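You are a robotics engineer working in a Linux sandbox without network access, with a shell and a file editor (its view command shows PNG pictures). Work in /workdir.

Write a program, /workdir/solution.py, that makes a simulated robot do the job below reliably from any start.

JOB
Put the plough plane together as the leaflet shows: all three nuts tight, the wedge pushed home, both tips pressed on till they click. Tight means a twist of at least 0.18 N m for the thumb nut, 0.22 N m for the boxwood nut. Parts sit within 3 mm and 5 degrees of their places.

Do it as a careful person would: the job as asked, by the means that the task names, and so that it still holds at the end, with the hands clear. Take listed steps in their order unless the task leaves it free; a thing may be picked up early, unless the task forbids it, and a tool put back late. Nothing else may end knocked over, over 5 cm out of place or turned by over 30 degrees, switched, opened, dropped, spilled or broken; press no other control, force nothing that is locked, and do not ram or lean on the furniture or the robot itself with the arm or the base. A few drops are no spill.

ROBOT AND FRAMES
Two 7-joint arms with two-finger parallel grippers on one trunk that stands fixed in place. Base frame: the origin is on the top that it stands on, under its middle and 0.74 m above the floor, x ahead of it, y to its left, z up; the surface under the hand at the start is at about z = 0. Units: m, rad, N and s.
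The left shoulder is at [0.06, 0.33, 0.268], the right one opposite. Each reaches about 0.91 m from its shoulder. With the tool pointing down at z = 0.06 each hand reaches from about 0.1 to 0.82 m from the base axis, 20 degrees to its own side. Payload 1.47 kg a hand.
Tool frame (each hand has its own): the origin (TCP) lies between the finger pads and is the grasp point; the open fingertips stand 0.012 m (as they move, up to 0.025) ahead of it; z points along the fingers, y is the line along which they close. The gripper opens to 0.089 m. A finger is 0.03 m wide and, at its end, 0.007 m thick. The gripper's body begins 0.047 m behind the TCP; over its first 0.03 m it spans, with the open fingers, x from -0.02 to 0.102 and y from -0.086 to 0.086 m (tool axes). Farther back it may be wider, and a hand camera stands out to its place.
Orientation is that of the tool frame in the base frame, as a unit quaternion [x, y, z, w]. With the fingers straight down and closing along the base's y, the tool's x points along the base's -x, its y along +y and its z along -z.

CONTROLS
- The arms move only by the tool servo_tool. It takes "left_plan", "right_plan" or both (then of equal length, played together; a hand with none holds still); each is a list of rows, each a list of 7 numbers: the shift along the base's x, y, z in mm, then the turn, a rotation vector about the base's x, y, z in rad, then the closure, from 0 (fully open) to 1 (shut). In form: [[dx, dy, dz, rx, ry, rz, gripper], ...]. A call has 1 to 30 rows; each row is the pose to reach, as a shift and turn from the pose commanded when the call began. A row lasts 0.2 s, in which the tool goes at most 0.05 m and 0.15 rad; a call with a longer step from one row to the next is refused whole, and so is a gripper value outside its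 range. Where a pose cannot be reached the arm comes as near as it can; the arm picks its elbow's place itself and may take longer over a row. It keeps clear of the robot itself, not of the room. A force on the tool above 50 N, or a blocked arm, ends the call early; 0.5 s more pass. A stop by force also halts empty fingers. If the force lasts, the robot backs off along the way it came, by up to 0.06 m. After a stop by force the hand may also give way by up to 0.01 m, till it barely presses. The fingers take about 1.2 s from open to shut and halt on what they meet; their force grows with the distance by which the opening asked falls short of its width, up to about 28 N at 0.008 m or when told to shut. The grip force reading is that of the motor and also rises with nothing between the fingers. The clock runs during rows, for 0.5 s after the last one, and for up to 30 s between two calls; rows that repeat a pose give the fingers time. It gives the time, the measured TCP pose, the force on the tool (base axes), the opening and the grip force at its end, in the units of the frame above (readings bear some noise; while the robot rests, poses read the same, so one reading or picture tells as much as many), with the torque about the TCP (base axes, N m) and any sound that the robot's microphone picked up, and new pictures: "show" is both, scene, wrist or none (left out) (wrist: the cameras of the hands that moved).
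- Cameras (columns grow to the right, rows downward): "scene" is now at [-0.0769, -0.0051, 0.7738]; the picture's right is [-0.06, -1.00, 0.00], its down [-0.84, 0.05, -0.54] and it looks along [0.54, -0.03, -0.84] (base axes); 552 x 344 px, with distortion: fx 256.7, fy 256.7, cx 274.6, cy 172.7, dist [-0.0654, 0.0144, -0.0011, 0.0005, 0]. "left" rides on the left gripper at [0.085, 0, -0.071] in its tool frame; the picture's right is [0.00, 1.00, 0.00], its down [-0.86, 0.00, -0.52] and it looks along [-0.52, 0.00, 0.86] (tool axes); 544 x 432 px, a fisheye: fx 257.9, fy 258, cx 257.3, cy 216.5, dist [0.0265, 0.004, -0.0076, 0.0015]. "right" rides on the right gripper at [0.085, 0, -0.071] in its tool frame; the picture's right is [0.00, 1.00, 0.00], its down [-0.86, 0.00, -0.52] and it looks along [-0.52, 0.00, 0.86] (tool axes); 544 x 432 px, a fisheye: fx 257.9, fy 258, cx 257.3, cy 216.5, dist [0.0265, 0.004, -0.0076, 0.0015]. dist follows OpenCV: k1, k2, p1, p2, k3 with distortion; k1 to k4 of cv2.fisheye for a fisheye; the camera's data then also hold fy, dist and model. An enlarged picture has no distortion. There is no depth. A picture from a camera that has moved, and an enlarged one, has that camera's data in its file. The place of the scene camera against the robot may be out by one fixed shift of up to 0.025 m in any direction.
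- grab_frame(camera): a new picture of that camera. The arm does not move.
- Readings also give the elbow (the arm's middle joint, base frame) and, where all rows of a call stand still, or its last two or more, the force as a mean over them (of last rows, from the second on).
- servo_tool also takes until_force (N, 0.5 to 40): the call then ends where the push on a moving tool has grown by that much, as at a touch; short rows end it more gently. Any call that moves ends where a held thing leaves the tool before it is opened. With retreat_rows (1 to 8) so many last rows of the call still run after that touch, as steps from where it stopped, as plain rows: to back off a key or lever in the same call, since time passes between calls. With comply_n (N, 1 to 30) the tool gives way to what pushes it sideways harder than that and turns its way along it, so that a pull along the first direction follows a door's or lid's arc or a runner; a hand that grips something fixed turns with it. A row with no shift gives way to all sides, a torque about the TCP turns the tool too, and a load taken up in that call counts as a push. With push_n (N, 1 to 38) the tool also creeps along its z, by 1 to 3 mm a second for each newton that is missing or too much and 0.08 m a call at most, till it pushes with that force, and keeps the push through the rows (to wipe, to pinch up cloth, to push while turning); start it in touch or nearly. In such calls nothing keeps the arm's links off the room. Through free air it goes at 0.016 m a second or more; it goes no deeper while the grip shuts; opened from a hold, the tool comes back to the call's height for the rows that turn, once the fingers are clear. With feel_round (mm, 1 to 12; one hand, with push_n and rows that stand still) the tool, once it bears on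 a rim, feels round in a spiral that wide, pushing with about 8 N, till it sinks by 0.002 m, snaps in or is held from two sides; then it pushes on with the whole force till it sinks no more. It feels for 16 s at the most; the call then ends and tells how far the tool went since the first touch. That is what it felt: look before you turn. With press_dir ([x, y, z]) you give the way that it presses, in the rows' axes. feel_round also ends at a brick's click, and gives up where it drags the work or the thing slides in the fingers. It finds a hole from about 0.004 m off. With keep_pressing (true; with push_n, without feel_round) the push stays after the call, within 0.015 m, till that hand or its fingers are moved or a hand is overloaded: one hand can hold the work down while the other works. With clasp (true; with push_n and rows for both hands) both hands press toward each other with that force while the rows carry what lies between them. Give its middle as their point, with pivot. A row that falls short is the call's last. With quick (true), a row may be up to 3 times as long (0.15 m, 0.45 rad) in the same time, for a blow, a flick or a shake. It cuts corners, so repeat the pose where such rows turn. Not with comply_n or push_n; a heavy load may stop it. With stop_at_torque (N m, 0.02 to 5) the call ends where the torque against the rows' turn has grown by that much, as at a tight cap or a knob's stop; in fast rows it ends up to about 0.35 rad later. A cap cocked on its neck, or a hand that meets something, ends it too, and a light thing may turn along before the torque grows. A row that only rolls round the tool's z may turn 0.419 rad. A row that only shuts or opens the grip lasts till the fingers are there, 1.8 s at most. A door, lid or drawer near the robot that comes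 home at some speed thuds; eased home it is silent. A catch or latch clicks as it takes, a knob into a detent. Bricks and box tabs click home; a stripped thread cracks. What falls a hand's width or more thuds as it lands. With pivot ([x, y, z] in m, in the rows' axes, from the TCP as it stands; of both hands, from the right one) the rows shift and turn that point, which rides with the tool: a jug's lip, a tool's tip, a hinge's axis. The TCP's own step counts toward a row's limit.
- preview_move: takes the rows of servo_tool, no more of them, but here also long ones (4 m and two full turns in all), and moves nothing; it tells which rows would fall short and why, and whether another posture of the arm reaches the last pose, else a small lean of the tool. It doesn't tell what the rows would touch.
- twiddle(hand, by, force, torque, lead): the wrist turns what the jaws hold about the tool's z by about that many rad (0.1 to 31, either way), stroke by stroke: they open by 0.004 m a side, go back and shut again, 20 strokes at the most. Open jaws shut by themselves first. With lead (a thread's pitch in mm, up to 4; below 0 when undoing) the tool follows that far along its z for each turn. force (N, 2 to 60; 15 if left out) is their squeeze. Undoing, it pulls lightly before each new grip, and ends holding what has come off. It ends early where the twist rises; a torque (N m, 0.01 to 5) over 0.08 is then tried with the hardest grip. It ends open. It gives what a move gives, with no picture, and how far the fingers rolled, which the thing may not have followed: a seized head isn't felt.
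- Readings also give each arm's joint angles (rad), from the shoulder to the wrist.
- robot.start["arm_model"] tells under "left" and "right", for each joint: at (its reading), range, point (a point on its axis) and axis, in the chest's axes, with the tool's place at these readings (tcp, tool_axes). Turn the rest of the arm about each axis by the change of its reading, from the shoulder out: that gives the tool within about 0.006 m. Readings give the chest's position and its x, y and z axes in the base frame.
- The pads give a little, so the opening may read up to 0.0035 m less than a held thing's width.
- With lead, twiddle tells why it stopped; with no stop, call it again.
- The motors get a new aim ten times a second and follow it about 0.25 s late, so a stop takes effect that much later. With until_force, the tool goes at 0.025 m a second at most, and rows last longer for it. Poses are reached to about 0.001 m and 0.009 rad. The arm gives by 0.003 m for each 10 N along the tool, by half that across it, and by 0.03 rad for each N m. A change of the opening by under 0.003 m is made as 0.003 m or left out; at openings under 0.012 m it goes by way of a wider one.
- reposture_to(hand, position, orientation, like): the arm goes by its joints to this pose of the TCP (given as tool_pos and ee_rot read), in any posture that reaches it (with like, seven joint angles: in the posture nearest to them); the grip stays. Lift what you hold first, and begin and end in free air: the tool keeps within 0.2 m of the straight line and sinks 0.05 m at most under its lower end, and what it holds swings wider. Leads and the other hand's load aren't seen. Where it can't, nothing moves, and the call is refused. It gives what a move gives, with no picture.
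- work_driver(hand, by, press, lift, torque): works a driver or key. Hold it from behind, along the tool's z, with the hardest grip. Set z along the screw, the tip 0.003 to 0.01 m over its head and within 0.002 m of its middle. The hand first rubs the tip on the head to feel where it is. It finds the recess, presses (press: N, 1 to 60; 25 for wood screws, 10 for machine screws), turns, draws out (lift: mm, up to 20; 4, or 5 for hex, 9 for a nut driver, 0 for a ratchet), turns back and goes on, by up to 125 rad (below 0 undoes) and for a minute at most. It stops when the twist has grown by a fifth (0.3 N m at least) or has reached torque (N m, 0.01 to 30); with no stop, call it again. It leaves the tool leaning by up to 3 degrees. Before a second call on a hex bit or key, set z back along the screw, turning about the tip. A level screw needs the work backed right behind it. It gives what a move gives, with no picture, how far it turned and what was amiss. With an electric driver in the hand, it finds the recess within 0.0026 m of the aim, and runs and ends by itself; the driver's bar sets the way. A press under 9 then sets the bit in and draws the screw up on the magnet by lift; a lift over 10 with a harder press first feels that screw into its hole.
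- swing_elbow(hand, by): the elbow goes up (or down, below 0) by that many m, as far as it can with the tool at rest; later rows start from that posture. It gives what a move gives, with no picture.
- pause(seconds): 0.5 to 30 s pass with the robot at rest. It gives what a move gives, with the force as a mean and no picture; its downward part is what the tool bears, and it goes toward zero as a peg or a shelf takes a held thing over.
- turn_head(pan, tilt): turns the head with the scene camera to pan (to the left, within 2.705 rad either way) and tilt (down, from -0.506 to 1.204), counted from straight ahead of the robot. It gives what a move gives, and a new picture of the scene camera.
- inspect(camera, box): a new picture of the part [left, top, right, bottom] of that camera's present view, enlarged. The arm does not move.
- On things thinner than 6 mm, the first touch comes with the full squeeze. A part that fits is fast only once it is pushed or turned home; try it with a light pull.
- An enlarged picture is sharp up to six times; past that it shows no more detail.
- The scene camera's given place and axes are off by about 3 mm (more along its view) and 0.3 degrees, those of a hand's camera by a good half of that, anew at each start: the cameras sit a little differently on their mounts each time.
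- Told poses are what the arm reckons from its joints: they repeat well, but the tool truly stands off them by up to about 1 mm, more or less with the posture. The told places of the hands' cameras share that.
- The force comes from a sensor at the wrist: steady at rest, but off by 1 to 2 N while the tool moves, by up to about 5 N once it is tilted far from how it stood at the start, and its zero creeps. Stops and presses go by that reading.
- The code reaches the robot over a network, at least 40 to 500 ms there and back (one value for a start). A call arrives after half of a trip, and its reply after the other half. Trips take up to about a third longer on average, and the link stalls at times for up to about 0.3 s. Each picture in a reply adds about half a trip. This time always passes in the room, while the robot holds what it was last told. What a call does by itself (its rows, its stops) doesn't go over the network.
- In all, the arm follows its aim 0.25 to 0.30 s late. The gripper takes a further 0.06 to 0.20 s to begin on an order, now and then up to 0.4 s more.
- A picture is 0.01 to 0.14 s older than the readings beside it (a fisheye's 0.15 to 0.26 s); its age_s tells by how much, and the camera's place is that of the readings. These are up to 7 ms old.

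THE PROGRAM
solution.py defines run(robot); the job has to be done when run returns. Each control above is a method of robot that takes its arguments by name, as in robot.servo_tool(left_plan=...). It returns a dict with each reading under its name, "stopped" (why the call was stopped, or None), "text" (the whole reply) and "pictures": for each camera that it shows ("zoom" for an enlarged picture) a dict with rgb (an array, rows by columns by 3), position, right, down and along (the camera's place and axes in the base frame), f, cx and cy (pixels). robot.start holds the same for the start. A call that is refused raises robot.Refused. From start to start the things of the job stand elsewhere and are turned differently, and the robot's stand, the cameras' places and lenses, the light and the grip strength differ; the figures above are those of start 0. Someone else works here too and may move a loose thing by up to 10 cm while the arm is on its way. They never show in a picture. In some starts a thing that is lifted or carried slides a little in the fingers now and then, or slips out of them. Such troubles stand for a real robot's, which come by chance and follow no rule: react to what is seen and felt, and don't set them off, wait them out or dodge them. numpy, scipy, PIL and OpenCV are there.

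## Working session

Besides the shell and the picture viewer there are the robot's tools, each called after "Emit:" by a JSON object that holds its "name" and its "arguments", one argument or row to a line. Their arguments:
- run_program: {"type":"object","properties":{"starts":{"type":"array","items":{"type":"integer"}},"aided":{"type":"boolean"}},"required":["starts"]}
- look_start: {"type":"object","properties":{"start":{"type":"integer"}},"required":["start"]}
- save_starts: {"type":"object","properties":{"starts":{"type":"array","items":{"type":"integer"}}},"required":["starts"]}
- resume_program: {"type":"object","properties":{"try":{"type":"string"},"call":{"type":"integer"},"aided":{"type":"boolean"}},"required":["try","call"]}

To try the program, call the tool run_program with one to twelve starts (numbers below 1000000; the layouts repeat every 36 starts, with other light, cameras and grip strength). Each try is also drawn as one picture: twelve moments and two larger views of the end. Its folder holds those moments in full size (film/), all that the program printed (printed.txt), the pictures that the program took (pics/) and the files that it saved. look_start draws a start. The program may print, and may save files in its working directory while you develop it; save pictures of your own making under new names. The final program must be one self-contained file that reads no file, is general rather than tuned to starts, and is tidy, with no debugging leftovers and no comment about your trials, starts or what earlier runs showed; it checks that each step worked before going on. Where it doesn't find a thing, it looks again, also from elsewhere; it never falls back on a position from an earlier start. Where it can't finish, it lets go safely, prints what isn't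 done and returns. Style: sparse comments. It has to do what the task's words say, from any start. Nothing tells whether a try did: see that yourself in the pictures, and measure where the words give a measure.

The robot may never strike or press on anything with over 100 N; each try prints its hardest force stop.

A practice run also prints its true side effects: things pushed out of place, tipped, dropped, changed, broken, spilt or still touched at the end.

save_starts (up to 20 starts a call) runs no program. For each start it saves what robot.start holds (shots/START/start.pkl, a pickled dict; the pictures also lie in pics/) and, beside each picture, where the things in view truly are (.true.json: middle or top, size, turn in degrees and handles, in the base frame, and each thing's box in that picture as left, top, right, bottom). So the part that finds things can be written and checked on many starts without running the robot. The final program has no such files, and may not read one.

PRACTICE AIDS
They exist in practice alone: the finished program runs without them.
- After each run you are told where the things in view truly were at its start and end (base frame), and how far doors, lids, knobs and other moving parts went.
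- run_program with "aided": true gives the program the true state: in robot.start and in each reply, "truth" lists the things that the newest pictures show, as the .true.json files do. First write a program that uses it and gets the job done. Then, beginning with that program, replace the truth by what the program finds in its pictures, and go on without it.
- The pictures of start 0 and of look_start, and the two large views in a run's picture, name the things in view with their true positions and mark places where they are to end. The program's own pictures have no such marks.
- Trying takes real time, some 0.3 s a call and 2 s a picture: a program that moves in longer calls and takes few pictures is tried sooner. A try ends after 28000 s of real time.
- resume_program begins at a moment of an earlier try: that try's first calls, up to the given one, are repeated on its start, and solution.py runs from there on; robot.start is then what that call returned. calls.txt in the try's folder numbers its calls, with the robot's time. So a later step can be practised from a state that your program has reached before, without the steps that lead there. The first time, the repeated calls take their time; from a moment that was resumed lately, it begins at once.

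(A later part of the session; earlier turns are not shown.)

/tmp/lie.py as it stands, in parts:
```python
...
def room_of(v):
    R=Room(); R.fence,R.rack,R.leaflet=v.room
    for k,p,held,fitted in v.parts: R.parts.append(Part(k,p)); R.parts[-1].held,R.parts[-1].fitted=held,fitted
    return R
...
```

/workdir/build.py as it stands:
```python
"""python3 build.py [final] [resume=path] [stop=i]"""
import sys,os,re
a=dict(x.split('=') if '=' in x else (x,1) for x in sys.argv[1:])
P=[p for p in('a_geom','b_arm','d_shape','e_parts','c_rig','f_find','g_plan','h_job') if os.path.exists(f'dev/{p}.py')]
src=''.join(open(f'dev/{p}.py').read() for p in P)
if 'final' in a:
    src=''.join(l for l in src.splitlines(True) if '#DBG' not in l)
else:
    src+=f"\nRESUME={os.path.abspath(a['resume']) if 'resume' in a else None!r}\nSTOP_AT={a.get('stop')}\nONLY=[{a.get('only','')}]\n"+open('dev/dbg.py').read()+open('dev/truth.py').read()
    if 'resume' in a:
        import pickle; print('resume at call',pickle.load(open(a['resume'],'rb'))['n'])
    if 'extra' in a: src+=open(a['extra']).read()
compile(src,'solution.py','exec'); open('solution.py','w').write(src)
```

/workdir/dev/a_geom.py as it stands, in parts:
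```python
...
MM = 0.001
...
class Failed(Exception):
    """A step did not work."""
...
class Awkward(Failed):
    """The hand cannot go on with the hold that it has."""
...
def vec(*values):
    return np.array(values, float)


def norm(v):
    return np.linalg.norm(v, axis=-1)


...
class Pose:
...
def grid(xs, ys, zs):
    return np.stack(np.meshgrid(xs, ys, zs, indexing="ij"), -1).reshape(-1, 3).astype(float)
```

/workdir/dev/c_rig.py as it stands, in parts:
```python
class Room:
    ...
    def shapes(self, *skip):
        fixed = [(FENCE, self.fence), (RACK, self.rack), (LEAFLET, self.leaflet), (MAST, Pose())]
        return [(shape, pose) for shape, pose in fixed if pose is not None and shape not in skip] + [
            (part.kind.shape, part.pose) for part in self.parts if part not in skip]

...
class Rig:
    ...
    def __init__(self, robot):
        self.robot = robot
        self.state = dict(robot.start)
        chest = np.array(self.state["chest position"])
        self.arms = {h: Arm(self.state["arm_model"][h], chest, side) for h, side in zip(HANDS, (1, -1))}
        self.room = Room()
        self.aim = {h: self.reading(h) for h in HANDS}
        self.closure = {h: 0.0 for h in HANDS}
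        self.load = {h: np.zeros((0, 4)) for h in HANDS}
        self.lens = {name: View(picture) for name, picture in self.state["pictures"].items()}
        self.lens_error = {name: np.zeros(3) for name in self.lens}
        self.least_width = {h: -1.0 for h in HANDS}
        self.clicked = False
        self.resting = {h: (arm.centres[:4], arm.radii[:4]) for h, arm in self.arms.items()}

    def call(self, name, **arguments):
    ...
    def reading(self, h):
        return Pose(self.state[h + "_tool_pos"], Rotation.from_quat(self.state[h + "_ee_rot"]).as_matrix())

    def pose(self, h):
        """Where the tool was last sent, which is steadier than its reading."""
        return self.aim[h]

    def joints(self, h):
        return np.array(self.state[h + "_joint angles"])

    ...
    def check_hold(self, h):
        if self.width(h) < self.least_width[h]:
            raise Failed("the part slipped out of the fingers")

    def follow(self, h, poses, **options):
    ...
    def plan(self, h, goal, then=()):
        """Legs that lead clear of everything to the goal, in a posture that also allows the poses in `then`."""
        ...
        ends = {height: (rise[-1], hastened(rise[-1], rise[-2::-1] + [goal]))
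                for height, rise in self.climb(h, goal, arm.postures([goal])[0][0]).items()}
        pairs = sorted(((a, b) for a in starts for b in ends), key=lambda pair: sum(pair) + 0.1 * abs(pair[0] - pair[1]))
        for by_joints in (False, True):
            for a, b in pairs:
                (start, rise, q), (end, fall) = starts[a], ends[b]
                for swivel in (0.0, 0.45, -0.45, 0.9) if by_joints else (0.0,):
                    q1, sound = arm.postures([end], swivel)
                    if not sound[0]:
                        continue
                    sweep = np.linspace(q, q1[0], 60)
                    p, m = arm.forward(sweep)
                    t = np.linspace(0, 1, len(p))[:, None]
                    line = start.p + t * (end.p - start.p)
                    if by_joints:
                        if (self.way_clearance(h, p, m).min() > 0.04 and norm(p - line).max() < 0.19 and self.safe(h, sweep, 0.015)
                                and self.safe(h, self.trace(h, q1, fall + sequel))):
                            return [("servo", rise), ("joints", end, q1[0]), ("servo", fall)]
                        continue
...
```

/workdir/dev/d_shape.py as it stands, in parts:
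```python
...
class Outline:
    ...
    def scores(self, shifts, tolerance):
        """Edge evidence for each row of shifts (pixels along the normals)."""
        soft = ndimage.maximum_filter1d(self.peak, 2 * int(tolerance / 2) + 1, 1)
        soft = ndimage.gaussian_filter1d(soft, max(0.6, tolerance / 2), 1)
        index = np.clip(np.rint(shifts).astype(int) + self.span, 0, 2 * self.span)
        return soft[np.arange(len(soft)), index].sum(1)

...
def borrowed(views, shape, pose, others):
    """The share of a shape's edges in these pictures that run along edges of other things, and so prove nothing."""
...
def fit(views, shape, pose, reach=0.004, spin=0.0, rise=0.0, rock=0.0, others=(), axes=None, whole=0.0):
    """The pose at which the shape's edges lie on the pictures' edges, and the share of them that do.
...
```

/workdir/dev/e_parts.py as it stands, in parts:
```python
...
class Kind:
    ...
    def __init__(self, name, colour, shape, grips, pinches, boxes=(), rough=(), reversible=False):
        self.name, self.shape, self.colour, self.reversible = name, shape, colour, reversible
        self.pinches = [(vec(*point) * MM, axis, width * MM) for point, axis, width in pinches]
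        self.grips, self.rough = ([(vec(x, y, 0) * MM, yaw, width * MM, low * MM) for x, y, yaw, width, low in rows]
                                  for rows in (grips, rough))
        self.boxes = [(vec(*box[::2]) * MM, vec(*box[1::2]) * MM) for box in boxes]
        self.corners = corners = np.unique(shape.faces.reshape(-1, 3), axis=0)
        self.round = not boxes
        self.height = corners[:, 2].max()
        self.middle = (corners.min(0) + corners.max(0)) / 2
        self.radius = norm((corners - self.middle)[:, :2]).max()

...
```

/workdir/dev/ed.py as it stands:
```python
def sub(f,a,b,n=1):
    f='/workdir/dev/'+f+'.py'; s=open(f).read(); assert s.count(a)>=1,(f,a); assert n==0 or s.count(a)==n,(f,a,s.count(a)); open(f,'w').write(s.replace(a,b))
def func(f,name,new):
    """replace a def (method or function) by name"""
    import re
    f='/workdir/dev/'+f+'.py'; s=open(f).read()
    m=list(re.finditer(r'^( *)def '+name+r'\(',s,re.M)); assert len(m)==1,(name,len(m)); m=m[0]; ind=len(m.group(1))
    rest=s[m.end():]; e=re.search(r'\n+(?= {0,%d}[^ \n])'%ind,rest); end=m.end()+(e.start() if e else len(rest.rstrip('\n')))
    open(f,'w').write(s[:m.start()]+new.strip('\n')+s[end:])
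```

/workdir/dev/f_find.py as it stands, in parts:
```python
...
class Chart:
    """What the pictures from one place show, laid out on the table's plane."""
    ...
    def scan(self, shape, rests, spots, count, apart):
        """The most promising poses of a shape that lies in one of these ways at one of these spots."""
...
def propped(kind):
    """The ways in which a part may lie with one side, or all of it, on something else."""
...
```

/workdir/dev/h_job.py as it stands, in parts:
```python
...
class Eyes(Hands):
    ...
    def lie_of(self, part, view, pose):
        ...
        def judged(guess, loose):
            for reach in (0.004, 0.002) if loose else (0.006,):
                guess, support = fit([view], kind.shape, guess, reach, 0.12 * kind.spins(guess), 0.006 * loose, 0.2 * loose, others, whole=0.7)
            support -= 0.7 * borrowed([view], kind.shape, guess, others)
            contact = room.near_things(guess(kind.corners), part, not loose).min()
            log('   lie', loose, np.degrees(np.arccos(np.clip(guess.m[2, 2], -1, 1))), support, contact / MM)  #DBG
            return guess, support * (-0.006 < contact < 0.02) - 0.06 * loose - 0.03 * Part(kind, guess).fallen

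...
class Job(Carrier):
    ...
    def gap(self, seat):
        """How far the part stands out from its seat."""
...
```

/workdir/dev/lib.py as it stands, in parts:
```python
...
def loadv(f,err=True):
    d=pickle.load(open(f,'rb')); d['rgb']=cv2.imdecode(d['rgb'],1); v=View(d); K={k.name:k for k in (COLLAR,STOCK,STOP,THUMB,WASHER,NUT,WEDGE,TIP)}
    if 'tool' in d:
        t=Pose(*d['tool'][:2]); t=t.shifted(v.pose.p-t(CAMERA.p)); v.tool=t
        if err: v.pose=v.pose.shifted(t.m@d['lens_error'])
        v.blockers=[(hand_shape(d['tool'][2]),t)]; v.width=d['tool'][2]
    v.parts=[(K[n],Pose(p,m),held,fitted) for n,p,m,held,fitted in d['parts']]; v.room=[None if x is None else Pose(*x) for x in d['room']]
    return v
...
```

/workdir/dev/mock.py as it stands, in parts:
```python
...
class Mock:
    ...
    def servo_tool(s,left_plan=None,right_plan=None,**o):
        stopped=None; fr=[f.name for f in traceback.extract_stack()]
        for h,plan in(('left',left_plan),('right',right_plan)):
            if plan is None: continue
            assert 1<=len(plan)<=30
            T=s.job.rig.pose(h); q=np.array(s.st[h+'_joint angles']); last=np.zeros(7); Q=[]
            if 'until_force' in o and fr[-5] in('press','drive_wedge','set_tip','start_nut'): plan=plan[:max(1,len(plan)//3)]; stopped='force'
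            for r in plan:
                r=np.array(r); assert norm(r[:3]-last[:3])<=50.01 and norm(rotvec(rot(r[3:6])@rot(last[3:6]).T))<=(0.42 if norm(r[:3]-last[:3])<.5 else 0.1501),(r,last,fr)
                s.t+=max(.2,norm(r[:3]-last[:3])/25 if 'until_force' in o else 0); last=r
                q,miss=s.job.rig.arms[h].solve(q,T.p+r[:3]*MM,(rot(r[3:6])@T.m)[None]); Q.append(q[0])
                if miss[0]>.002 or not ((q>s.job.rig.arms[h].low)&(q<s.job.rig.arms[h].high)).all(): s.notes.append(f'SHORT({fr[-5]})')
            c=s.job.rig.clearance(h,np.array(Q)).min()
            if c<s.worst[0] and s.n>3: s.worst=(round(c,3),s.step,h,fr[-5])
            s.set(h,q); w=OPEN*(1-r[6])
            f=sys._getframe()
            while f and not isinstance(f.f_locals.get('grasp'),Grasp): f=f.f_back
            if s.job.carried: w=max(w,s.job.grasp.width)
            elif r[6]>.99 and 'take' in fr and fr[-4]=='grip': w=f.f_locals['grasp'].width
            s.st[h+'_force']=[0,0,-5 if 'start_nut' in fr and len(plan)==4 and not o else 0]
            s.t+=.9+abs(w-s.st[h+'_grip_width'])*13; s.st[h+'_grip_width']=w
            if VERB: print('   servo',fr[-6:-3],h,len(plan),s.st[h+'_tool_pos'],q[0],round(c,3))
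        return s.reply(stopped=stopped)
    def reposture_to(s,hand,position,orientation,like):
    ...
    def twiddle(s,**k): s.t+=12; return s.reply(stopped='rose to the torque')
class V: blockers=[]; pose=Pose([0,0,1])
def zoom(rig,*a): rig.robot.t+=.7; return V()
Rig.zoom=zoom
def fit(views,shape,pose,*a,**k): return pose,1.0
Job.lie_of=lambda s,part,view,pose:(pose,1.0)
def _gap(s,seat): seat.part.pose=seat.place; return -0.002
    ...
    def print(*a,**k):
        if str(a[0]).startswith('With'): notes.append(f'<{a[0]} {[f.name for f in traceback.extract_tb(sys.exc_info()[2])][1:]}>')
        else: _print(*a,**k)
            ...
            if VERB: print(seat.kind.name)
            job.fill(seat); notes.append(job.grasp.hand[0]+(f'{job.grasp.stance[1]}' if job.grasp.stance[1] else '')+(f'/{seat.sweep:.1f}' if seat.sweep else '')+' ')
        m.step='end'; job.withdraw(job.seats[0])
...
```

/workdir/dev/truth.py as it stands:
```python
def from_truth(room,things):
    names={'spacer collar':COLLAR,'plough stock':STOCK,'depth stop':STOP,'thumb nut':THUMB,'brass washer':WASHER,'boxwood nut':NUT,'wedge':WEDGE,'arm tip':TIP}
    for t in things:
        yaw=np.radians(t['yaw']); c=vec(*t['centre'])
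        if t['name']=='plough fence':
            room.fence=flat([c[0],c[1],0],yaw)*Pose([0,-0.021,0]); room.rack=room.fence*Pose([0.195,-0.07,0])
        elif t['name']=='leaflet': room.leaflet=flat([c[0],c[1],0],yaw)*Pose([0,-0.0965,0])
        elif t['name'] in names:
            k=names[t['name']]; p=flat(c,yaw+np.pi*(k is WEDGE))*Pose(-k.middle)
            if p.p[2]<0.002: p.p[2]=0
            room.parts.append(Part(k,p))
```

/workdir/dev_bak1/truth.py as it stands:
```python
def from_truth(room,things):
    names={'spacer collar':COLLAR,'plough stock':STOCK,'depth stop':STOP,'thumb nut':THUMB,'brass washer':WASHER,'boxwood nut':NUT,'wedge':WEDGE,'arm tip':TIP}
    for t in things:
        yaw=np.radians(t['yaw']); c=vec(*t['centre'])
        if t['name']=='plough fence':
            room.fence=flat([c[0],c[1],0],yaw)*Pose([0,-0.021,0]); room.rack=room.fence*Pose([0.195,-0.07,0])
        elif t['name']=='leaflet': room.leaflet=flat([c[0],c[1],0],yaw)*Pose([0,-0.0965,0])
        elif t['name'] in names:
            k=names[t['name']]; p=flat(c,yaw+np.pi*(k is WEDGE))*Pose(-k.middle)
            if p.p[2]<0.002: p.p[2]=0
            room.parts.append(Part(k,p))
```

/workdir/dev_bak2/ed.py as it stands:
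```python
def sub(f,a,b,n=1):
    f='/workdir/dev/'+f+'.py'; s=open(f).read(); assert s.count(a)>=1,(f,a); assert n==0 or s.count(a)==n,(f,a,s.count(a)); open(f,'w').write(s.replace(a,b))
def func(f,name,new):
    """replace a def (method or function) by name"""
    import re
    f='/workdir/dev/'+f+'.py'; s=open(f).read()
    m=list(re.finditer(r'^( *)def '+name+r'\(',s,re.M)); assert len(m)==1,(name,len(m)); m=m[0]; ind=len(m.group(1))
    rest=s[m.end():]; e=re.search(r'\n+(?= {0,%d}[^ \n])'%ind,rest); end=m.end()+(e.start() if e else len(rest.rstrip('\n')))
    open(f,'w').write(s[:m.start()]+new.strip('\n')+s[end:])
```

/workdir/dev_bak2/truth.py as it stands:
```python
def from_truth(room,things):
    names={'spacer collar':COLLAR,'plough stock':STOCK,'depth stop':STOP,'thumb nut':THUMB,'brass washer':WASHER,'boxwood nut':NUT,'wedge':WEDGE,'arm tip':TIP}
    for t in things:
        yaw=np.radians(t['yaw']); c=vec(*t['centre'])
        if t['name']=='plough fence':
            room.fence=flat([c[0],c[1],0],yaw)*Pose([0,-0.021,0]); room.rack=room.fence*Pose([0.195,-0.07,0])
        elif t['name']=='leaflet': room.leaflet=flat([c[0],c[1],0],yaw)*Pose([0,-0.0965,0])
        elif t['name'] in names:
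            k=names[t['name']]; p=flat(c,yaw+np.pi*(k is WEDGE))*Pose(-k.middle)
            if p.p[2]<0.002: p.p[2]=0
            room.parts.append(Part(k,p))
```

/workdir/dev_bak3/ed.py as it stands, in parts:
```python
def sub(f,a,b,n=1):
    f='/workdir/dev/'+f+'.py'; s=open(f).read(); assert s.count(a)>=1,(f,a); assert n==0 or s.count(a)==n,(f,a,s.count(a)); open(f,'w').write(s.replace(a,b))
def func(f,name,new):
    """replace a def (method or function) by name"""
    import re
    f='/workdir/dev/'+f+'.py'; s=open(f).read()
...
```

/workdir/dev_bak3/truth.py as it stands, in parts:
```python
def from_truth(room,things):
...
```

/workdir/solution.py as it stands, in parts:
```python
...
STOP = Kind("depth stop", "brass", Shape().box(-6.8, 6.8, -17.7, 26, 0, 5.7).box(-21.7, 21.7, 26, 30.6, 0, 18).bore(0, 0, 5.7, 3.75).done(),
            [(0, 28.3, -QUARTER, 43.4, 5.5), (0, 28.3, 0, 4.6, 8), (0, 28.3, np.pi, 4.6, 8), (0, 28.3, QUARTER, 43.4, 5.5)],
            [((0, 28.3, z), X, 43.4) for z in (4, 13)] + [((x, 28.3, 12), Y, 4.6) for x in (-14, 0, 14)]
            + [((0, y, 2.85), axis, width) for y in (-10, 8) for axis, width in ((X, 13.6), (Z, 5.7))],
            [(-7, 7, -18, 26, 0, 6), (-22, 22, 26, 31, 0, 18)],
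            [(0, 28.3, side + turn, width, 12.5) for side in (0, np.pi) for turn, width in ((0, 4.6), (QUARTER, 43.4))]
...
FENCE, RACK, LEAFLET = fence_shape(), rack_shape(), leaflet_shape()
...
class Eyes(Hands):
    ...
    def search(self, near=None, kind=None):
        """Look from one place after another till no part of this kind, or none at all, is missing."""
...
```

View /tmp/m.jpg

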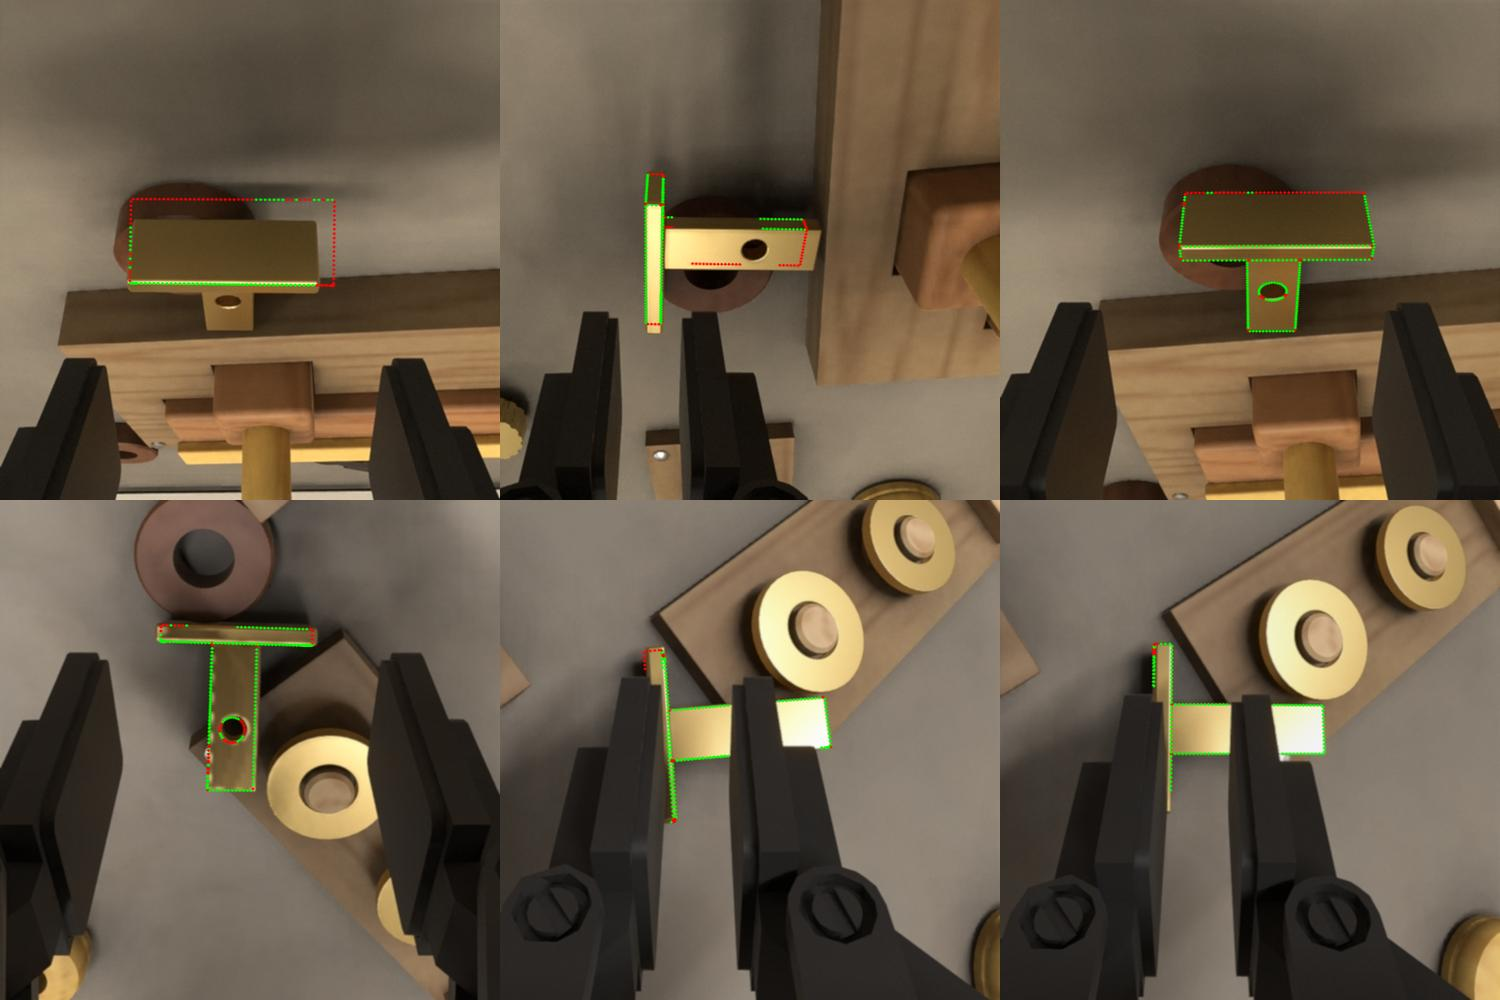

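```bash
cd /workdir && cat > /tmp/e9.py <<'EOF'
exec(open('/workdir/dev/ed.py').read())
sub('e_parts','''        self.corners = corners = np.unique(shape.faces.reshape(-1, 3), axis=0)
        self.round = not boxes
''','''        self.round = not boxes
        midpoints = [] if self.round else [shape.edges[:, :2].mean(1)]
        self.corners = corners = np.unique(np.vstack([shape.faces.reshape(-1, 3), *midpoints]), axis=0)
''')
sub('h_job','(-0.006 < contact < 0.02)','(-0.005 - 0.002 * loose < contact < 0.02)')
EOF
python3 /tmp/e9.py; cat > /tmp/t15.py <<'EOF'
import sys; sys.argv=['x']
exec(open('/tmp/lie.py').read().split("ALL=")[0])
for f in ('031_start137/v020','031_start137/v025','028_start101/v020'):
    f=f'runs/{f}.pkl'; v=loadv(f); R=room_of(v); part=[p for p in R.parts if p.kind is STOP][0]; T=[t for t in pickle.load(open(f,'rb'))['truth'] if 'stop' in t['name']]
    c=vec(*T[0]['centre']); cell=.0012; others=R.shapes(part); print(f,'part',(part.middle-c)/MM,np.degrees(part.pose.yaw),part.pose.tilt)
    chart=Chart([v],part.middle,STOP.radius+.075,cell,R.shapes(part,RACK,*R.parts)); spots=part.middle*[1,1,0]+grid(*[np.arange(-.036,.037,2*cell)]*2,[0])
    for name,rests in (('all',propped(STOP)),('level',[r for r in propped(STOP) if r.tilt<.01])):
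      chart.scores=[]
      for g,i in zip(chart.scan(STOP.shape,rests,spots,5,.004),range(9)):
        po=g
        for reach in (.004,.002): po,s=fit([v],STOP.shape,po,reach,.12,.006,.2,others,whole=.7)
        print('  ',name,round(chart.scores[i],2),(g(STOP.middle)-c)/MM,round(np.degrees(g.yaw)),round(g.tilt,2),'->',(po(STOP.middle)-c)/MM,round(po.tilt,2),round(s,2))
EOF
python3 /tmp/t15.py
```

```text
runs/031_start137/v020.pkl part [  5.99  -0.46 -12.  ] -6.185055766184754 1.4901161193847656e-08
   all 0.58 [-3.61 21.78 -1.79] -30 0.48 -> [-3.38 16.97 -6.22] 0.53 0.61
   all 0.56 [10.79 21.78 -1.43] 15 0.48 -> [ 2.33 31.92 -0.88] 0.68 0.58
   all 0.55 [ 3.59 21.78 -1.43] -15 0.48 -> [ 5.8  14.03 -6.1 ] 0.52 0.59
   all 0.5 [-14.04  -4.44  -8.35] -30 0.25 -> [-8.68 -4.99 -6.32] 0.14 0.52
   all 0.48 [-8.41 21.78 -2.91] -45 0.48 -> [-7.25 24.81  2.49] 0.42 0.51
   level 0.32 [ 1.19 30.74 -4.  ] 75 0.0 -> [ 3.46 30.9  -4.96] 0.07 0.29
   level 0.3 [17.99 30.74  4.  ] 180 0.0 -> [18.3  29.75  5.35] 0.01 0.31
   level 0.3 [20.39 23.54  4.  ] 180 0.0 -> [18.31 14.23 -1.35] 0.07 0.45
   level 0.28 [ 3.59 -0.46 -4.  ] 0 0.0 -> [ 0.76  1.37 -2.42] 0.01 0.37
   level 0.28 [ 5.99 30.74 -4.  ] -90 0.0 -> [ 6.37 30.77 -4.77] 0.09 0.29
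runs/031_start137/v025.pkl part [-0.37  0.42 -2.  ] -6.771262702154703 0.07643695969024895
   all 0.67 [-2.77  0.42 -4.  ] 0 0.0 -> [ 0.72 -0.25  1.12] 0.02 0.78
   all 0.67 [-5.34  0.42 -6.91] 0 0.25 -> [ -7.83   1.19 -12.25] 0.22 0.6
   all 0.65 [2.03 0.42 4.  ] 0 0.0 -> [ 0.78 -0.25  1.21] 0.02 0.78
   all 0.58 [ -4.34 -13.15  -4.42] 165 0.25 -> [  0.05 -12.86   2.38] 0.24 0.44
   all 0.58 [  2.03 -11.58   4.  ] 180 0.0 -> [  3.94 -12.41   8.3 ] 0.05 0.33
   level 0.67 [-2.77  0.42 -4.  ] 0 0.0 -> [ 0.72 -0.25  1.12] 0.02 0.78
   level 0.65 [2.03 0.42 4.  ] 0 0.0 -> [ 0.78 -0.25  1.21] 0.02 0.78
   level 0.58 [  2.03 -11.58   4.  ] 180 0.0 -> [  3.94 -12.41   8.3 ] 0.05 0.33
   level 0.55 [ -2.77 -13.98  -4.  ] 180 0.0 -> [  1.88 -11.98   4.94] 0.16 0.34
   level 0.45 [ 4.43 -6.78 -4.  ] -90 0.0 -> [ 0.95 -9.59 -7.78] 0.25 0.14
runs/028_start101/v020.pkl part [  6.19   0.22 -12.  ] -6.18464392353292 2.1073424255447017e-08
   all 0.66 [-1.01  2.62  4.  ] 0 0.0 -> [-1.91 -0.45 -0.32] 0.01 0.87
   all 0.63 [-1.83 -0.61 -4.26] 0 0.25 -> [-1.94  0.13 -0.95] 0.23 0.71
   all 0.54 [-1.54 -4.04  1.95] 0 0.48 -> [-2.28 -3.82  2.94] 0.29 0.44
   all 0.51 [-0.18 -0.61 -4.64] -15 0.25 -> [-1.91 -0.46 -0.34] 0.01 0.87
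   all 0.51 [ -3.41 -11.14   0.35] 165 0.48 -> [ -3.08 -10.08  -0.88] 0.37 0.38
   level 0.66 [-1.01  2.62  4.  ] 0 0.0 -> [-1.91 -0.45 -0.32] 0.01 0.87
   level 0.58 [-1.01 -2.18 -4.  ] 0 0.0 -> [-1.91 -0.45 -0.32] 0.01 0.87
   level 0.5 [-1.01 -9.38  4.  ] 180 0.0 -> [ -2.99 -12.27   0.98] 0.12 0.65
   level 0.48 [ -3.41 -14.18  -4.  ] 180 0.0 -> [ -2.99 -12.27   0.98] 0.12 0.65
   level 0.4 [-8.21 -2.18  4.  ] 75 0.0 -> [-8.18 -3.28  4.94] 0.28 0.25
```

```bash
cd /workdir && cat > /tmp/e10.py <<'EOF'
exec(open('/workdir/dev/ed.py').read())
sub('c_rig','''        self.clicked = False
''','''        self.clicked, self.refused = False, []
''')
sub('c_rig','''                    if not sound[0]:
                        continue
''','''                    if not sound[0] or by_joints and any(norm(q1[0] - x) < 0.01 for x in self.refused):
                        continue
''')
func('c_rig','travel','''
    def reposture(self, h, goal, joints):
        """Go to a pose by the joints; tells whether that went smoothly."""
        try:
            reply = self.call("reposture_to", hand=h, position=goal.p.tolist(), like=joints.tolist(),
                              orientation=Rotation.from_matrix(goal.m).as_quat().tolist())
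        except Failed:
            self.refused.append(joints)
            return False
        self.aim[h] = self.reading(h)
        self.check_hold(h)
        return not reply["stopped"]

    def travel(self, h, goal, then=(), legs=None):
        for attempt in range(4):
            legs = legs if legs and not attempt else self.plan(h, goal, then)
            if legs is None:
                raise Awkward(f"the {h} arm has no clear way")
            for kind, *leg in legs:
                if kind == "joints":
                    if not self.reposture(h, *leg):
                        break
                elif (len(legs) == 1 or self.pose(h).gap(leg[0][-1])[0] > 0.003) and self.follow(h, leg[0])["stopped"]:
                    break
            off, angle = self.reading(h).gap(goal)
            if off < 0.004 and angle < 0.03:
                self.refused = []
                return
        raise Failed(f"the {h} hand did not arrive")
''')
s=open('/workdir/dev/mock.py').read()
s=s.replace("""        return s.reply(stopped=stopped)""","""        if 'stop_at_torque' in o and 'roll' in fr: stopped='the torque grew'
        return s.reply(stopped=stopped)""")
s=s.replace("Job.lie_of=","Job.search=lambda s,*a,**k:None\nJob.lie_of=")
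s=s.replace("job.grasp.stance[1]}' if job.grasp.stance[1]","job.grasp.stance[1]}' if job.grasp.stance and job.grasp.stance[1]")
s=s.replace("class V: blockers=[]; pose=Pose([0,0,1])","class V: blockers=[]; pose=Pose([0,0,1])\ndef borrowed(*a): return 0")
open('/workdir/dev/mock.py','w').write(s)
EOF
python3 /tmp/e10.py; grep -h "refused" runs/*/printed.txt | sort | uniq -c | sort -rn | head; time python3 dev/mock.py 3 10
```

```text
      8 With the thumb nut: servo_tool was refused: row 11 steps farther than a row can; nothing moved.
3 t466 n186 j0 cpu34 (np.float64(0.018), 'spacer collar', 'right', 'travel') l r0.15 l l-0.25 l/4.2 l l l/5.2 r/5.2 Fl l l 
10 t467 n191 j0 cpu38 (np.float64(0.013), 'wedge', 'right', 'travel') l l l l l/4.2 l l l/5.2 Fl/5.2 Fl l l0.15 
real	1m12.667s
user	1m11.501s
sys	0m0.843s
```

```bash
cd /workdir && grep -l "refused" runs/*/printed.txt runs/*/log.txt; python3 build.py final && python3 - <<'EOF'
import re
s=open('/workdir/solution.py').read()
print(len(s.splitlines()), [l for l in s.splitlines() if re.search(r'\b(log|note|overlay|dump|debug_\w+|truth_note)\(',l)])
EOF
python3 -m pyflakes solution.py 2>/dev/null | head; python3 build.py
```

```text
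runs/031_start132/printed.txt
runs/020_start19/log.txt
runs/031_start132/log.txt
runs/039_start30/log.txt
2147 ['            image[inner > best] = np.log(cv2.remap(rgb, uv, None, cv2.INTER_LINEAR)[inner > best] + 8.0)']
```

Emit:
{"name": "run_program", "arguments": {
  "starts": [144,147,149,150,155,158,162,166]
}}

```text
start 144: the program ran to its end; ended at 702 s after 290 calls; force stops 0; side effects: none; picture: runs/040_start144/film.png
truly, at the start (base frame, m): plough stock middle [0.263, -0.154, 0.02], turned 114.0 degrees; wedge middle [0.143, 0.099, 0.006], turned 92.0 degrees; depth stop middle [0.709, 0.167, 0.009], turned -152.0 degrees; spacer collar middle [0.521, -0.037, 0.006], turned -166.0 degrees; brass washer middle [0.695, -0.035, 0.019], turned 0.0 degrees; spacer collar middle [0.48, -0.15, 0.006], turned -21.0 degrees; brass washer middle [0.75, -0.035, 0.019], turned 0.0 degrees; thumb nut middle [0.793, -0.181, 0.008], turned 29.0 degrees; boxwood nut middle [0.631, -0.142, 0.008], turned 112.0 degrees; arm tip middle [0.605, 0.191, 0.009], turned 164.0 degrees; boxwood nut middle [0.67, 0.168, 0.008], turned 92.0 degrees; plough fence middle [0.5, 0.056, 0.061], turned 0.0 degrees; leaflet middle [0.596, 0.364, 0.133], turned 3.0 degrees
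truly, at the end (base frame, m): plough stock middle [0.499, 0.036, 0.07], turned 0.0 degrees; wedge middle [0.524, 0.015, 0.065], turned 130.0 degrees; depth stop middle [0.499, 0.038, 0.086], turned 0.0 degrees; spacer collar middle [0.44, 0.036, 0.044], turned 149.0 degrees; brass washer middle [0.44, 0.035, 0.082], turned 16.0 degrees; spacer collar middle [0.56, 0.036, 0.044], turned -21.0 degrees; brass washer middle [0.559, 0.036, 0.082], turned 13.0 degrees; thumb nut middle [0.499, 0.032, 0.09], turned 113.0 degrees; boxwood nut middle [0.56, 0.036, 0.092], turned -93.0 degrees; arm tip middle [0.56, 0.036, 0.113], turned 149.0 degrees; boxwood nut middle [0.44, 0.036, 0.092], turned -154.0 degrees; arm tip middle [0.44, 0.036, 0.113], turned 35.0 degrees; leaflet middle [0.596, 0.364, 0.133], turned 3.0 degrees
The plough plane is assembled.

start 147: the program ran to its end; ended at 940 s after 395 calls; force stops 0; side effects: none; picture: runs/040_start147/film.png
truly, at the start (base frame, m): plough stock middle [0.58, 0.176, 0.02], turned 151.0 degrees; wedge middle [0.798, 0.046, 0.006], turned 160.0 degrees; depth stop middle [0.129, -0.066, 0.009], turned -15.0 degrees; spacer collar middle [0.628, 0.023, 0.006], turned -104.0 degrees; brass washer middle [0.255, 0.035, 0.019], turned -180.0 degrees; spacer collar middle [0.779, -0.185, 0.006], turned -48.0 degrees; brass washer middle [0.2, 0.035, 0.019], turned -180.0 degrees; thumb nut middle [0.272, -0.203, 0.008], turned 148.0 degrees; boxwood nut middle [0.273, -0.106, 0.008], turned 38.0 degrees; arm tip middle [0.398, -0.214, 0.009], turned -27.0 degrees; boxwood nut middle [0.246, 0.223, 0.008], turned -9.0 degrees; arm tip middle [0.412, 0.041, 0.009], turned -157.0 degrees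; plough fence middle [0.45, -0.056, 0.061], turned -180.0 degrees; leaflet middle [0.398, -0.366, 0.133], turned -178.0 degrees
truly, at the end (base frame, m): plough stock middle [0.449, -0.036, 0.07], turned -180.0 degrees; wedge middle [0.424, -0.015, 0.065], turned -50.0 degrees; depth stop middle [0.45, -0.038, 0.086], turned -180.0 degrees; spacer collar middle [0.51, -0.035, 0.044], turned -118.0 degrees; brass washer middle [0.509, -0.035, 0.082], turned -158.0 degrees; brass washer middle [0.389, -0.035, 0.082], turned -164.0 degrees; thumb nut middle [0.449, -0.031, 0.09], turned -11.0 degrees; boxwood nut middle [0.509, -0.035, 0.092], turned -164.0 degrees; arm tip middle [0.389, -0.035, 0.113], turned -42.0 degrees; boxwood nut middle [0.389, -0.035, 0.092], turned 101.0 degrees; arm tip middle [0.509, -0.035, 0.113], turned 114.0 degrees; leaflet middle [0.398, -0.366, 0.133], turned -178.0 degrees
With the thumb nut: the part slipped out of the fingers.
The plough plane is assembled.

start 149: the program ran to its end; ended at 650 s after 283 calls; force stops 0; side effects: none; picture: runs/040_start149/film.png
truly, at the start (base frame, m): plough stock middle [0.772, 0.188, 0.02], turned 23.0 degrees; wedge middle [0.742, -0.067, 0.006], turned -72.0 degrees; depth stop middle [0.324, -0.09, 0.009], turned 53.0 degrees; spacer collar middle [0.725, -0.2, 0.006], turned -35.0 degrees; brass washer middle [0.305, 0.035, 0.019], turned -180.0 degrees; spacer collar middle [0.577, 0.164, 0.006], turned -139.0 degrees; brass washer middle [0.25, 0.035, 0.019], turned -180.0 degrees; thumb nut middle [0.211, -0.082, 0.008], turned -69.0 degrees; boxwood nut middle [0.385, -0.198, 0.008], turned 64.0 degrees; arm tip middle [0.283, 0.099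, 0.009], turned 7.0 degrees; boxwood nut middle [0.421, 0.102, 0.008], turned 120.0 degrees; arm tip middle [0.553, -0.13, 0.009], turned -59.0 degrees; leaflet middle [0.424, -0.366, 0.133], turned -177.0 degrees; plough fence middle [0.5, -0.056, 0.061], turned -180.0 degrees
truly, at the end (base frame, m): plough stock middle [0.499, -0.035, 0.07], turned -180.0 degrees; wedge middle [0.474, -0.015, 0.065], turned -50.0 degrees; depth stop middle [0.5, -0.037, 0.086], turned -180.0 degrees; spacer collar middle [0.439, -0.035, 0.044], turned -4.0 degrees; brass washer middle [0.56, -0.035, 0.082], turned -165.0 degrees; spacer collar middle [0.56, -0.035, 0.044], turned -153.0 degrees; brass washer middle [0.439, -0.036, 0.082], turned -164.0 degrees; thumb nut middle [0.499, -0.031, 0.09], turned 107.0 degrees; boxwood nut middle [0.439, -0.035, 0.092], turned -157.0 degrees; arm tip middle [0.439, -0.035, 0.113], turned 7.0 degrees; boxwood nut middle [0.559, -0.035, 0.092], turned -99.0 degrees; arm tip middle [0.559, -0.035, 0.113], turned 1.0 degrees; leaflet middle [0.424, -0.366, 0.133], turned -177.0 degrees
The plough plane is assembled.

start 150: the program ran to its end; ended at 620 s after 286 calls; force stops 0; side effects: none; picture: runs/040_start150/film.png
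truly, at the start (base frame, m): plough stock middle [0.854, 0.125, 0.02], turned 80.0 degrees; wedge middle [0.652, 0.028, 0.006], turned -123.0 degrees; depth stop middle [0.342, -0.151, 0.009], turned -138.0 degrees; spacer collar middle [0.404, 0.025, 0.006], turned -73.0 degrees; brass washer middle [0.305, 0.035, 0.019], turned -180.0 degrees; spacer collar middle [0.717, -0.092, 0.006], turned 130.0 degrees; brass washer middle [0.25, 0.035, 0.019], turned 180.0 degrees; thumb nut middle [0.178, -0.093, 0.008], turned 17.0 degrees; boxwood nut middle [0.315, -0.067, 0.008], turned 177.0 degrees; arm tip middle [0.221, -0.204, 0.009], turned 63.0 degrees; boxwood nut middle [0.132, 0.072, 0.008], turned -83.0 degrees; arm tip middle [0.39, 0.088, 0.009], turned 83.0 degrees; leaflet middle [0.554, -0.352, 0.133], turned -174.0 degrees; plough fence middle [0.5, -0.056, 0.061], turned 180.0 degrees
truly, at the end (base frame, m): plough stock middle [0.5, -0.036, 0.07], turned 180.0 degrees; wedge middle [0.475, -0.015, 0.065], turned -50.0 degrees; depth stop middle [0.5, -0.038, 0.086], turned -180.0 degrees; spacer collar middle [0.56, -0.036, 0.044], turned -11.0 degrees; brass washer middle [0.561, -0.036, 0.082], turned -165.0 degrees; spacer collar middle [0.44, -0.036, 0.044], turned 158.0 degrees; brass washer middle [0.44, -0.036, 0.082], turned -164.0 degrees; thumb nut middle [0.5, -0.032, 0.09], turned -168.0 degrees; boxwood nut middle [0.56, -0.036, 0.092], turned -13.0 degrees; arm tip middle [0.44, -0.036, 0.113], turned 93.0 degrees; boxwood nut middle [0.44, -0.036, 0.092], turned 10.0 degrees; arm tip middle [0.56, -0.036, 0.113], turned 83.0 degrees; leaflet middle [0.554, -0.352, 0.133], turned -174.0 degrees
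The plough plane is assembled.

start 155: the program ran to its end; ended at 815 s after 308 calls; force stops 0; side effects: none; picture: runs/040_start155/film.png
truly, at the start (base frame, m): plough stock middle [0.732, 0.012, 0.02], turned -83.0 degrees; wedge middle [0.875, -0.156, 0.006], turned -121.0 degrees; depth stop middle [0.205, 0.105, 0.009], turned -119.0 degrees; spacer collar middle [0.539, -0.197, 0.006], turned -169.0 degrees; brass washer middle [0.305, 0.035, 0.019], turned -180.0 degrees; spacer collar middle [0.634, -0.133, 0.006], turned 112.0 degrees; brass washer middle [0.25, 0.035, 0.019], turned 180.0 degrees; thumb nut middle [0.138, -0.067, 0.008], turned -99.0 degrees; boxwood nut middle [0.439, 0.116, 0.008], turned 65.0 degrees; arm tip middle [0.387, 0.06, 0.009], turned 16.0 degrees; boxwood nut middle [0.327, -0.151, 0.008], turned 73.0 degrees; arm tip middle [0.199, 0.13, 0.009], turned 144.0 degrees; leaflet middle [0.424, -0.359, 0.133], turned -176.0 degrees; plough fence middle [0.5, -0.056, 0.061], turned 180.0 degrees
truly, at the end (base frame, m): plough stock middle [0.501, -0.036, 0.07], turned 180.0 degrees; wedge middle [0.476, -0.016, 0.065], turned -50.0 degrees; depth stop middle [0.501, -0.038, 0.086], turned 180.0 degrees; spacer collar middle [0.44, -0.036, 0.044], turned -154.0 degrees; brass washer middle [0.561, -0.036, 0.082], turned -165.0 degrees; spacer collar middle [0.561, -0.036, 0.044], turned 127.0 degrees; brass washer middle [0.44, -0.036, 0.082], turned -164.0 degrees; thumb nut middle [0.501, -0.032, 0.09], turned 78.0 degrees; boxwood nut middle [0.561, -0.036, 0.092], turned -156.0 degrees; arm tip middle [0.561, -0.036, 0.113], turned 16.0 degrees; boxwood nut middle [0.441, -0.035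, 0.092], turned -128.0 degrees; arm tip middle [0.441, -0.035, 0.113], turned 158.0 degrees; leaflet middle [0.424, -0.359, 0.133], turned -176.0 degrees
With the boxwood nut: the boxwood nut has not taken the thread.
With the boxwood nut: the boxwood nut has shifted in the fingers.
With the wedge: the wedge was not caught by the fingers.
The plough plane is assembled.

start 158: the program ran to its end; ended at 716 s after 272 calls; force stops 0; side effects: none; picture: runs/040_start158/film.png
truly, at the start (base frame, m): plough stock middle [0.722, 0.007, 0.02], turned 11.0 degrees; wedge middle [0.457, -0.148, 0.006], turned -150.0 degrees; depth stop middle [0.345, -0.15, 0.009], turned 20.0 degrees; spacer collar middle [0.591, 0.205, 0.006], turned -40.0 degrees; brass washer middle [0.255, 0.035, 0.019], turned -180.0 degrees; spacer collar middle [0.559, 0.041, 0.006], turned 4.0 degrees; brass washer middle [0.2, 0.035, 0.019], turned 180.0 degrees; thumb nut middle [0.471, 0.127, 0.008], turned -98.0 degrees; boxwood nut middle [0.273, -0.058, 0.008], turned 158.0 degrees; arm tip middle [0.479, -0.212, 0.009], turned -172.0 degrees; boxwood nut middle [0.197, -0.15, 0.008], turned 76.0 degrees; arm tip middle [0.624, -0.191, 0.009], turned 151.0 degrees; leaflet middle [0.37, -0.375, 0.133], turned 179.0 degrees; plough fence middle [0.45, -0.056, 0.061], turned 180.0 degrees
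truly, at the end (base frame, m): plough stock middle [0.45, -0.035, 0.07], turned -180.0 degrees; wedge middle [0.425, -0.015, 0.065], turned -50.0 degrees; depth stop middle [0.45, -0.038, 0.086], turned -180.0 degrees; spacer collar middle [0.39, -0.035, 0.044], turned -69.0 degrees; brass washer middle [0.51, -0.036, 0.082], turned -164.0 degrees; spacer collar middle [0.51, -0.035, 0.044], turned 2.0 degrees; brass washer middle [0.39, -0.036, 0.082], turned -163.0 degrees; thumb nut middle [0.45, -0.031, 0.09], turned 33.0 degrees; boxwood nut middle [0.51, -0.035, 0.092], turned -45.0 degrees; arm tip middle [0.51, -0.035, 0.113], turned 173.0 degrees; boxwood nut middle [0.39, -0.035, 0.092], turned -112.0 degrees; arm tip middle [0.39, -0.035, 0.113], turned 154.0 degrees; leaflet middle [0.37, -0.375, 0.133], turned 179.0 degrees
With the wedge: the part slipped out of the fingers.
The plough plane is assembled.

start 162: the program ran to its end; ended at 664 s after 295 calls; force stops 0; side effects: none; picture: runs/040_start162/film.png
truly, at the start (base frame, m): plough stock middle [0.841, 0.084, 0.02], turned 24.0 degrees; wedge middle [0.777, -0.063, 0.006], turned -14.0 degrees; depth stop middle [0.486, 0.108, 0.009], turned 110.0 degrees; spacer collar middle [0.698, -0.172, 0.006], turned -19.0 degrees; brass washer middle [0.305, 0.035, 0.019], turned -180.0 degrees; spacer collar middle [0.578, 0.193, 0.006], turned 15.0 degrees; brass washer middle [0.25, 0.035, 0.019], turned 180.0 degrees; thumb nut middle [0.372, -0.128, 0.008], turned 83.0 degrees; boxwood nut middle [0.276, -0.121, 0.008], turned 91.0 degrees; arm tip middle [0.606, 0.02, 0.009], turned -116.0 degrees; boxwood nut middle [0.301, 0.125, 0.008], turned 42.0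 degrees; arm tip middle [0.385, 0.021, 0.009], turned -143.0 degrees; leaflet middle [0.451, -0.363, 0.133], turned -176.0 degrees; plough fence middle [0.5, -0.056, 0.061], turned 180.0 degrees
truly, at the end (base frame, m): plough stock middle [0.499, -0.036, 0.07], turned -180.0 degrees; wedge middle [0.474, -0.015, 0.065], turned -50.0 degrees; depth stop middle [0.499, -0.038, 0.086], turned 180.0 degrees; spacer collar middle [0.56, -0.036, 0.044], turned -4.0 degrees; brass washer middle [0.559, -0.036, 0.082], turned -165.0 degrees; spacer collar middle [0.439, -0.036, 0.044], turned -15.0 degrees; brass washer middle [0.439, -0.036, 0.082], turned -164.0 degrees; thumb nut middle [0.499, -0.031, 0.09], turned -69.0 degrees; boxwood nut middle [0.559, -0.035, 0.092], turned -96.0 degrees; arm tip middle [0.559, -0.035, 0.113], turned -56.0 degrees; boxwood nut middle [0.439, -0.036, 0.092], turned 155.0 degrees; arm tip middle [0.439, -0.036, 0.113], turned 157.0 degrees; leaflet middle [0.451, -0.363, 0.133], turned -176.0 degrees
With the boxwood nut: the boxwood nut was not caught by the fingers.
The plough plane is assembled.

start 166: the program ran to its end; ended at 696 s after 310 calls; force stops 0; side effects: none; picture: runs/040_start166/film.png
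truly, at the start (base frame, m): plough stock middle [0.715, 0.113, 0.02], turned 85.0 degrees; wedge middle [0.606, 0.114, 0.006], turned 79.0 degrees; depth stop middle [0.376, -0.145, 0.009], turned 150.0 degrees; spacer collar middle [0.833, -0.049, 0.006], turned 105.0 degrees; brass washer middle [0.305, 0.035, 0.019], turned -180.0 degrees; spacer collar middle [0.516, 0.096, 0.006], turned 4.0 degrees; brass washer middle [0.25, 0.035, 0.019], turned 180.0 degrees; thumb nut middle [0.337, 0.159, 0.008], turned 168.0 degrees; boxwood nut middle [0.218, -0.155, 0.008], turned -17.0 degrees; arm tip middle [0.08, -0.128, 0.009], turned 82.0 degrees; boxwood nut middle [0.468, -0.141, 0.008], turned 12.0 degrees; arm tip middle [0.559, -0.151, 0.009], turned -146.0 degrees; leaflet middle [0.527, -0.343, 0.133], turned -172.0 degrees; plough fence middle [0.5, -0.056, 0.061], turned 180.0 degrees
truly, at the end (base frame, m): plough stock middle [0.499, -0.036, 0.07], turned -180.0 degrees; wedge middle [0.474, -0.015, 0.065], turned -50.0 degrees; depth stop middle [0.499, -0.038, 0.086], turned 180.0 degrees; brass washer middle [0.56, -0.036, 0.082], turned -165.0 degrees; spacer collar middle [0.559, -0.035, 0.044], turned 4.0 degrees; brass washer middle [0.439, -0.036, 0.082], turned -164.0 degrees; thumb nut middle [0.499, -0.032, 0.09], turned -5.0 degrees; boxwood nut middle [0.439, -0.036, 0.092], turned 154.0 degrees; arm tip middle [0.439, -0.036, 0.113], turned 157.0 degrees; boxwood nut middle [0.559, -0.036, 0.092], turned -162.0 degrees; arm tip middle [0.559, -0.036, 0.113], turned -131.0 degrees; leaflet middle [0.527, -0.343, 0.133], turned -172.0 degrees
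With the thumb nut: the part slipped out of the fingers.
With the thumb nut: the part slipped out of the fingers.
The plough plane is assembled.
```

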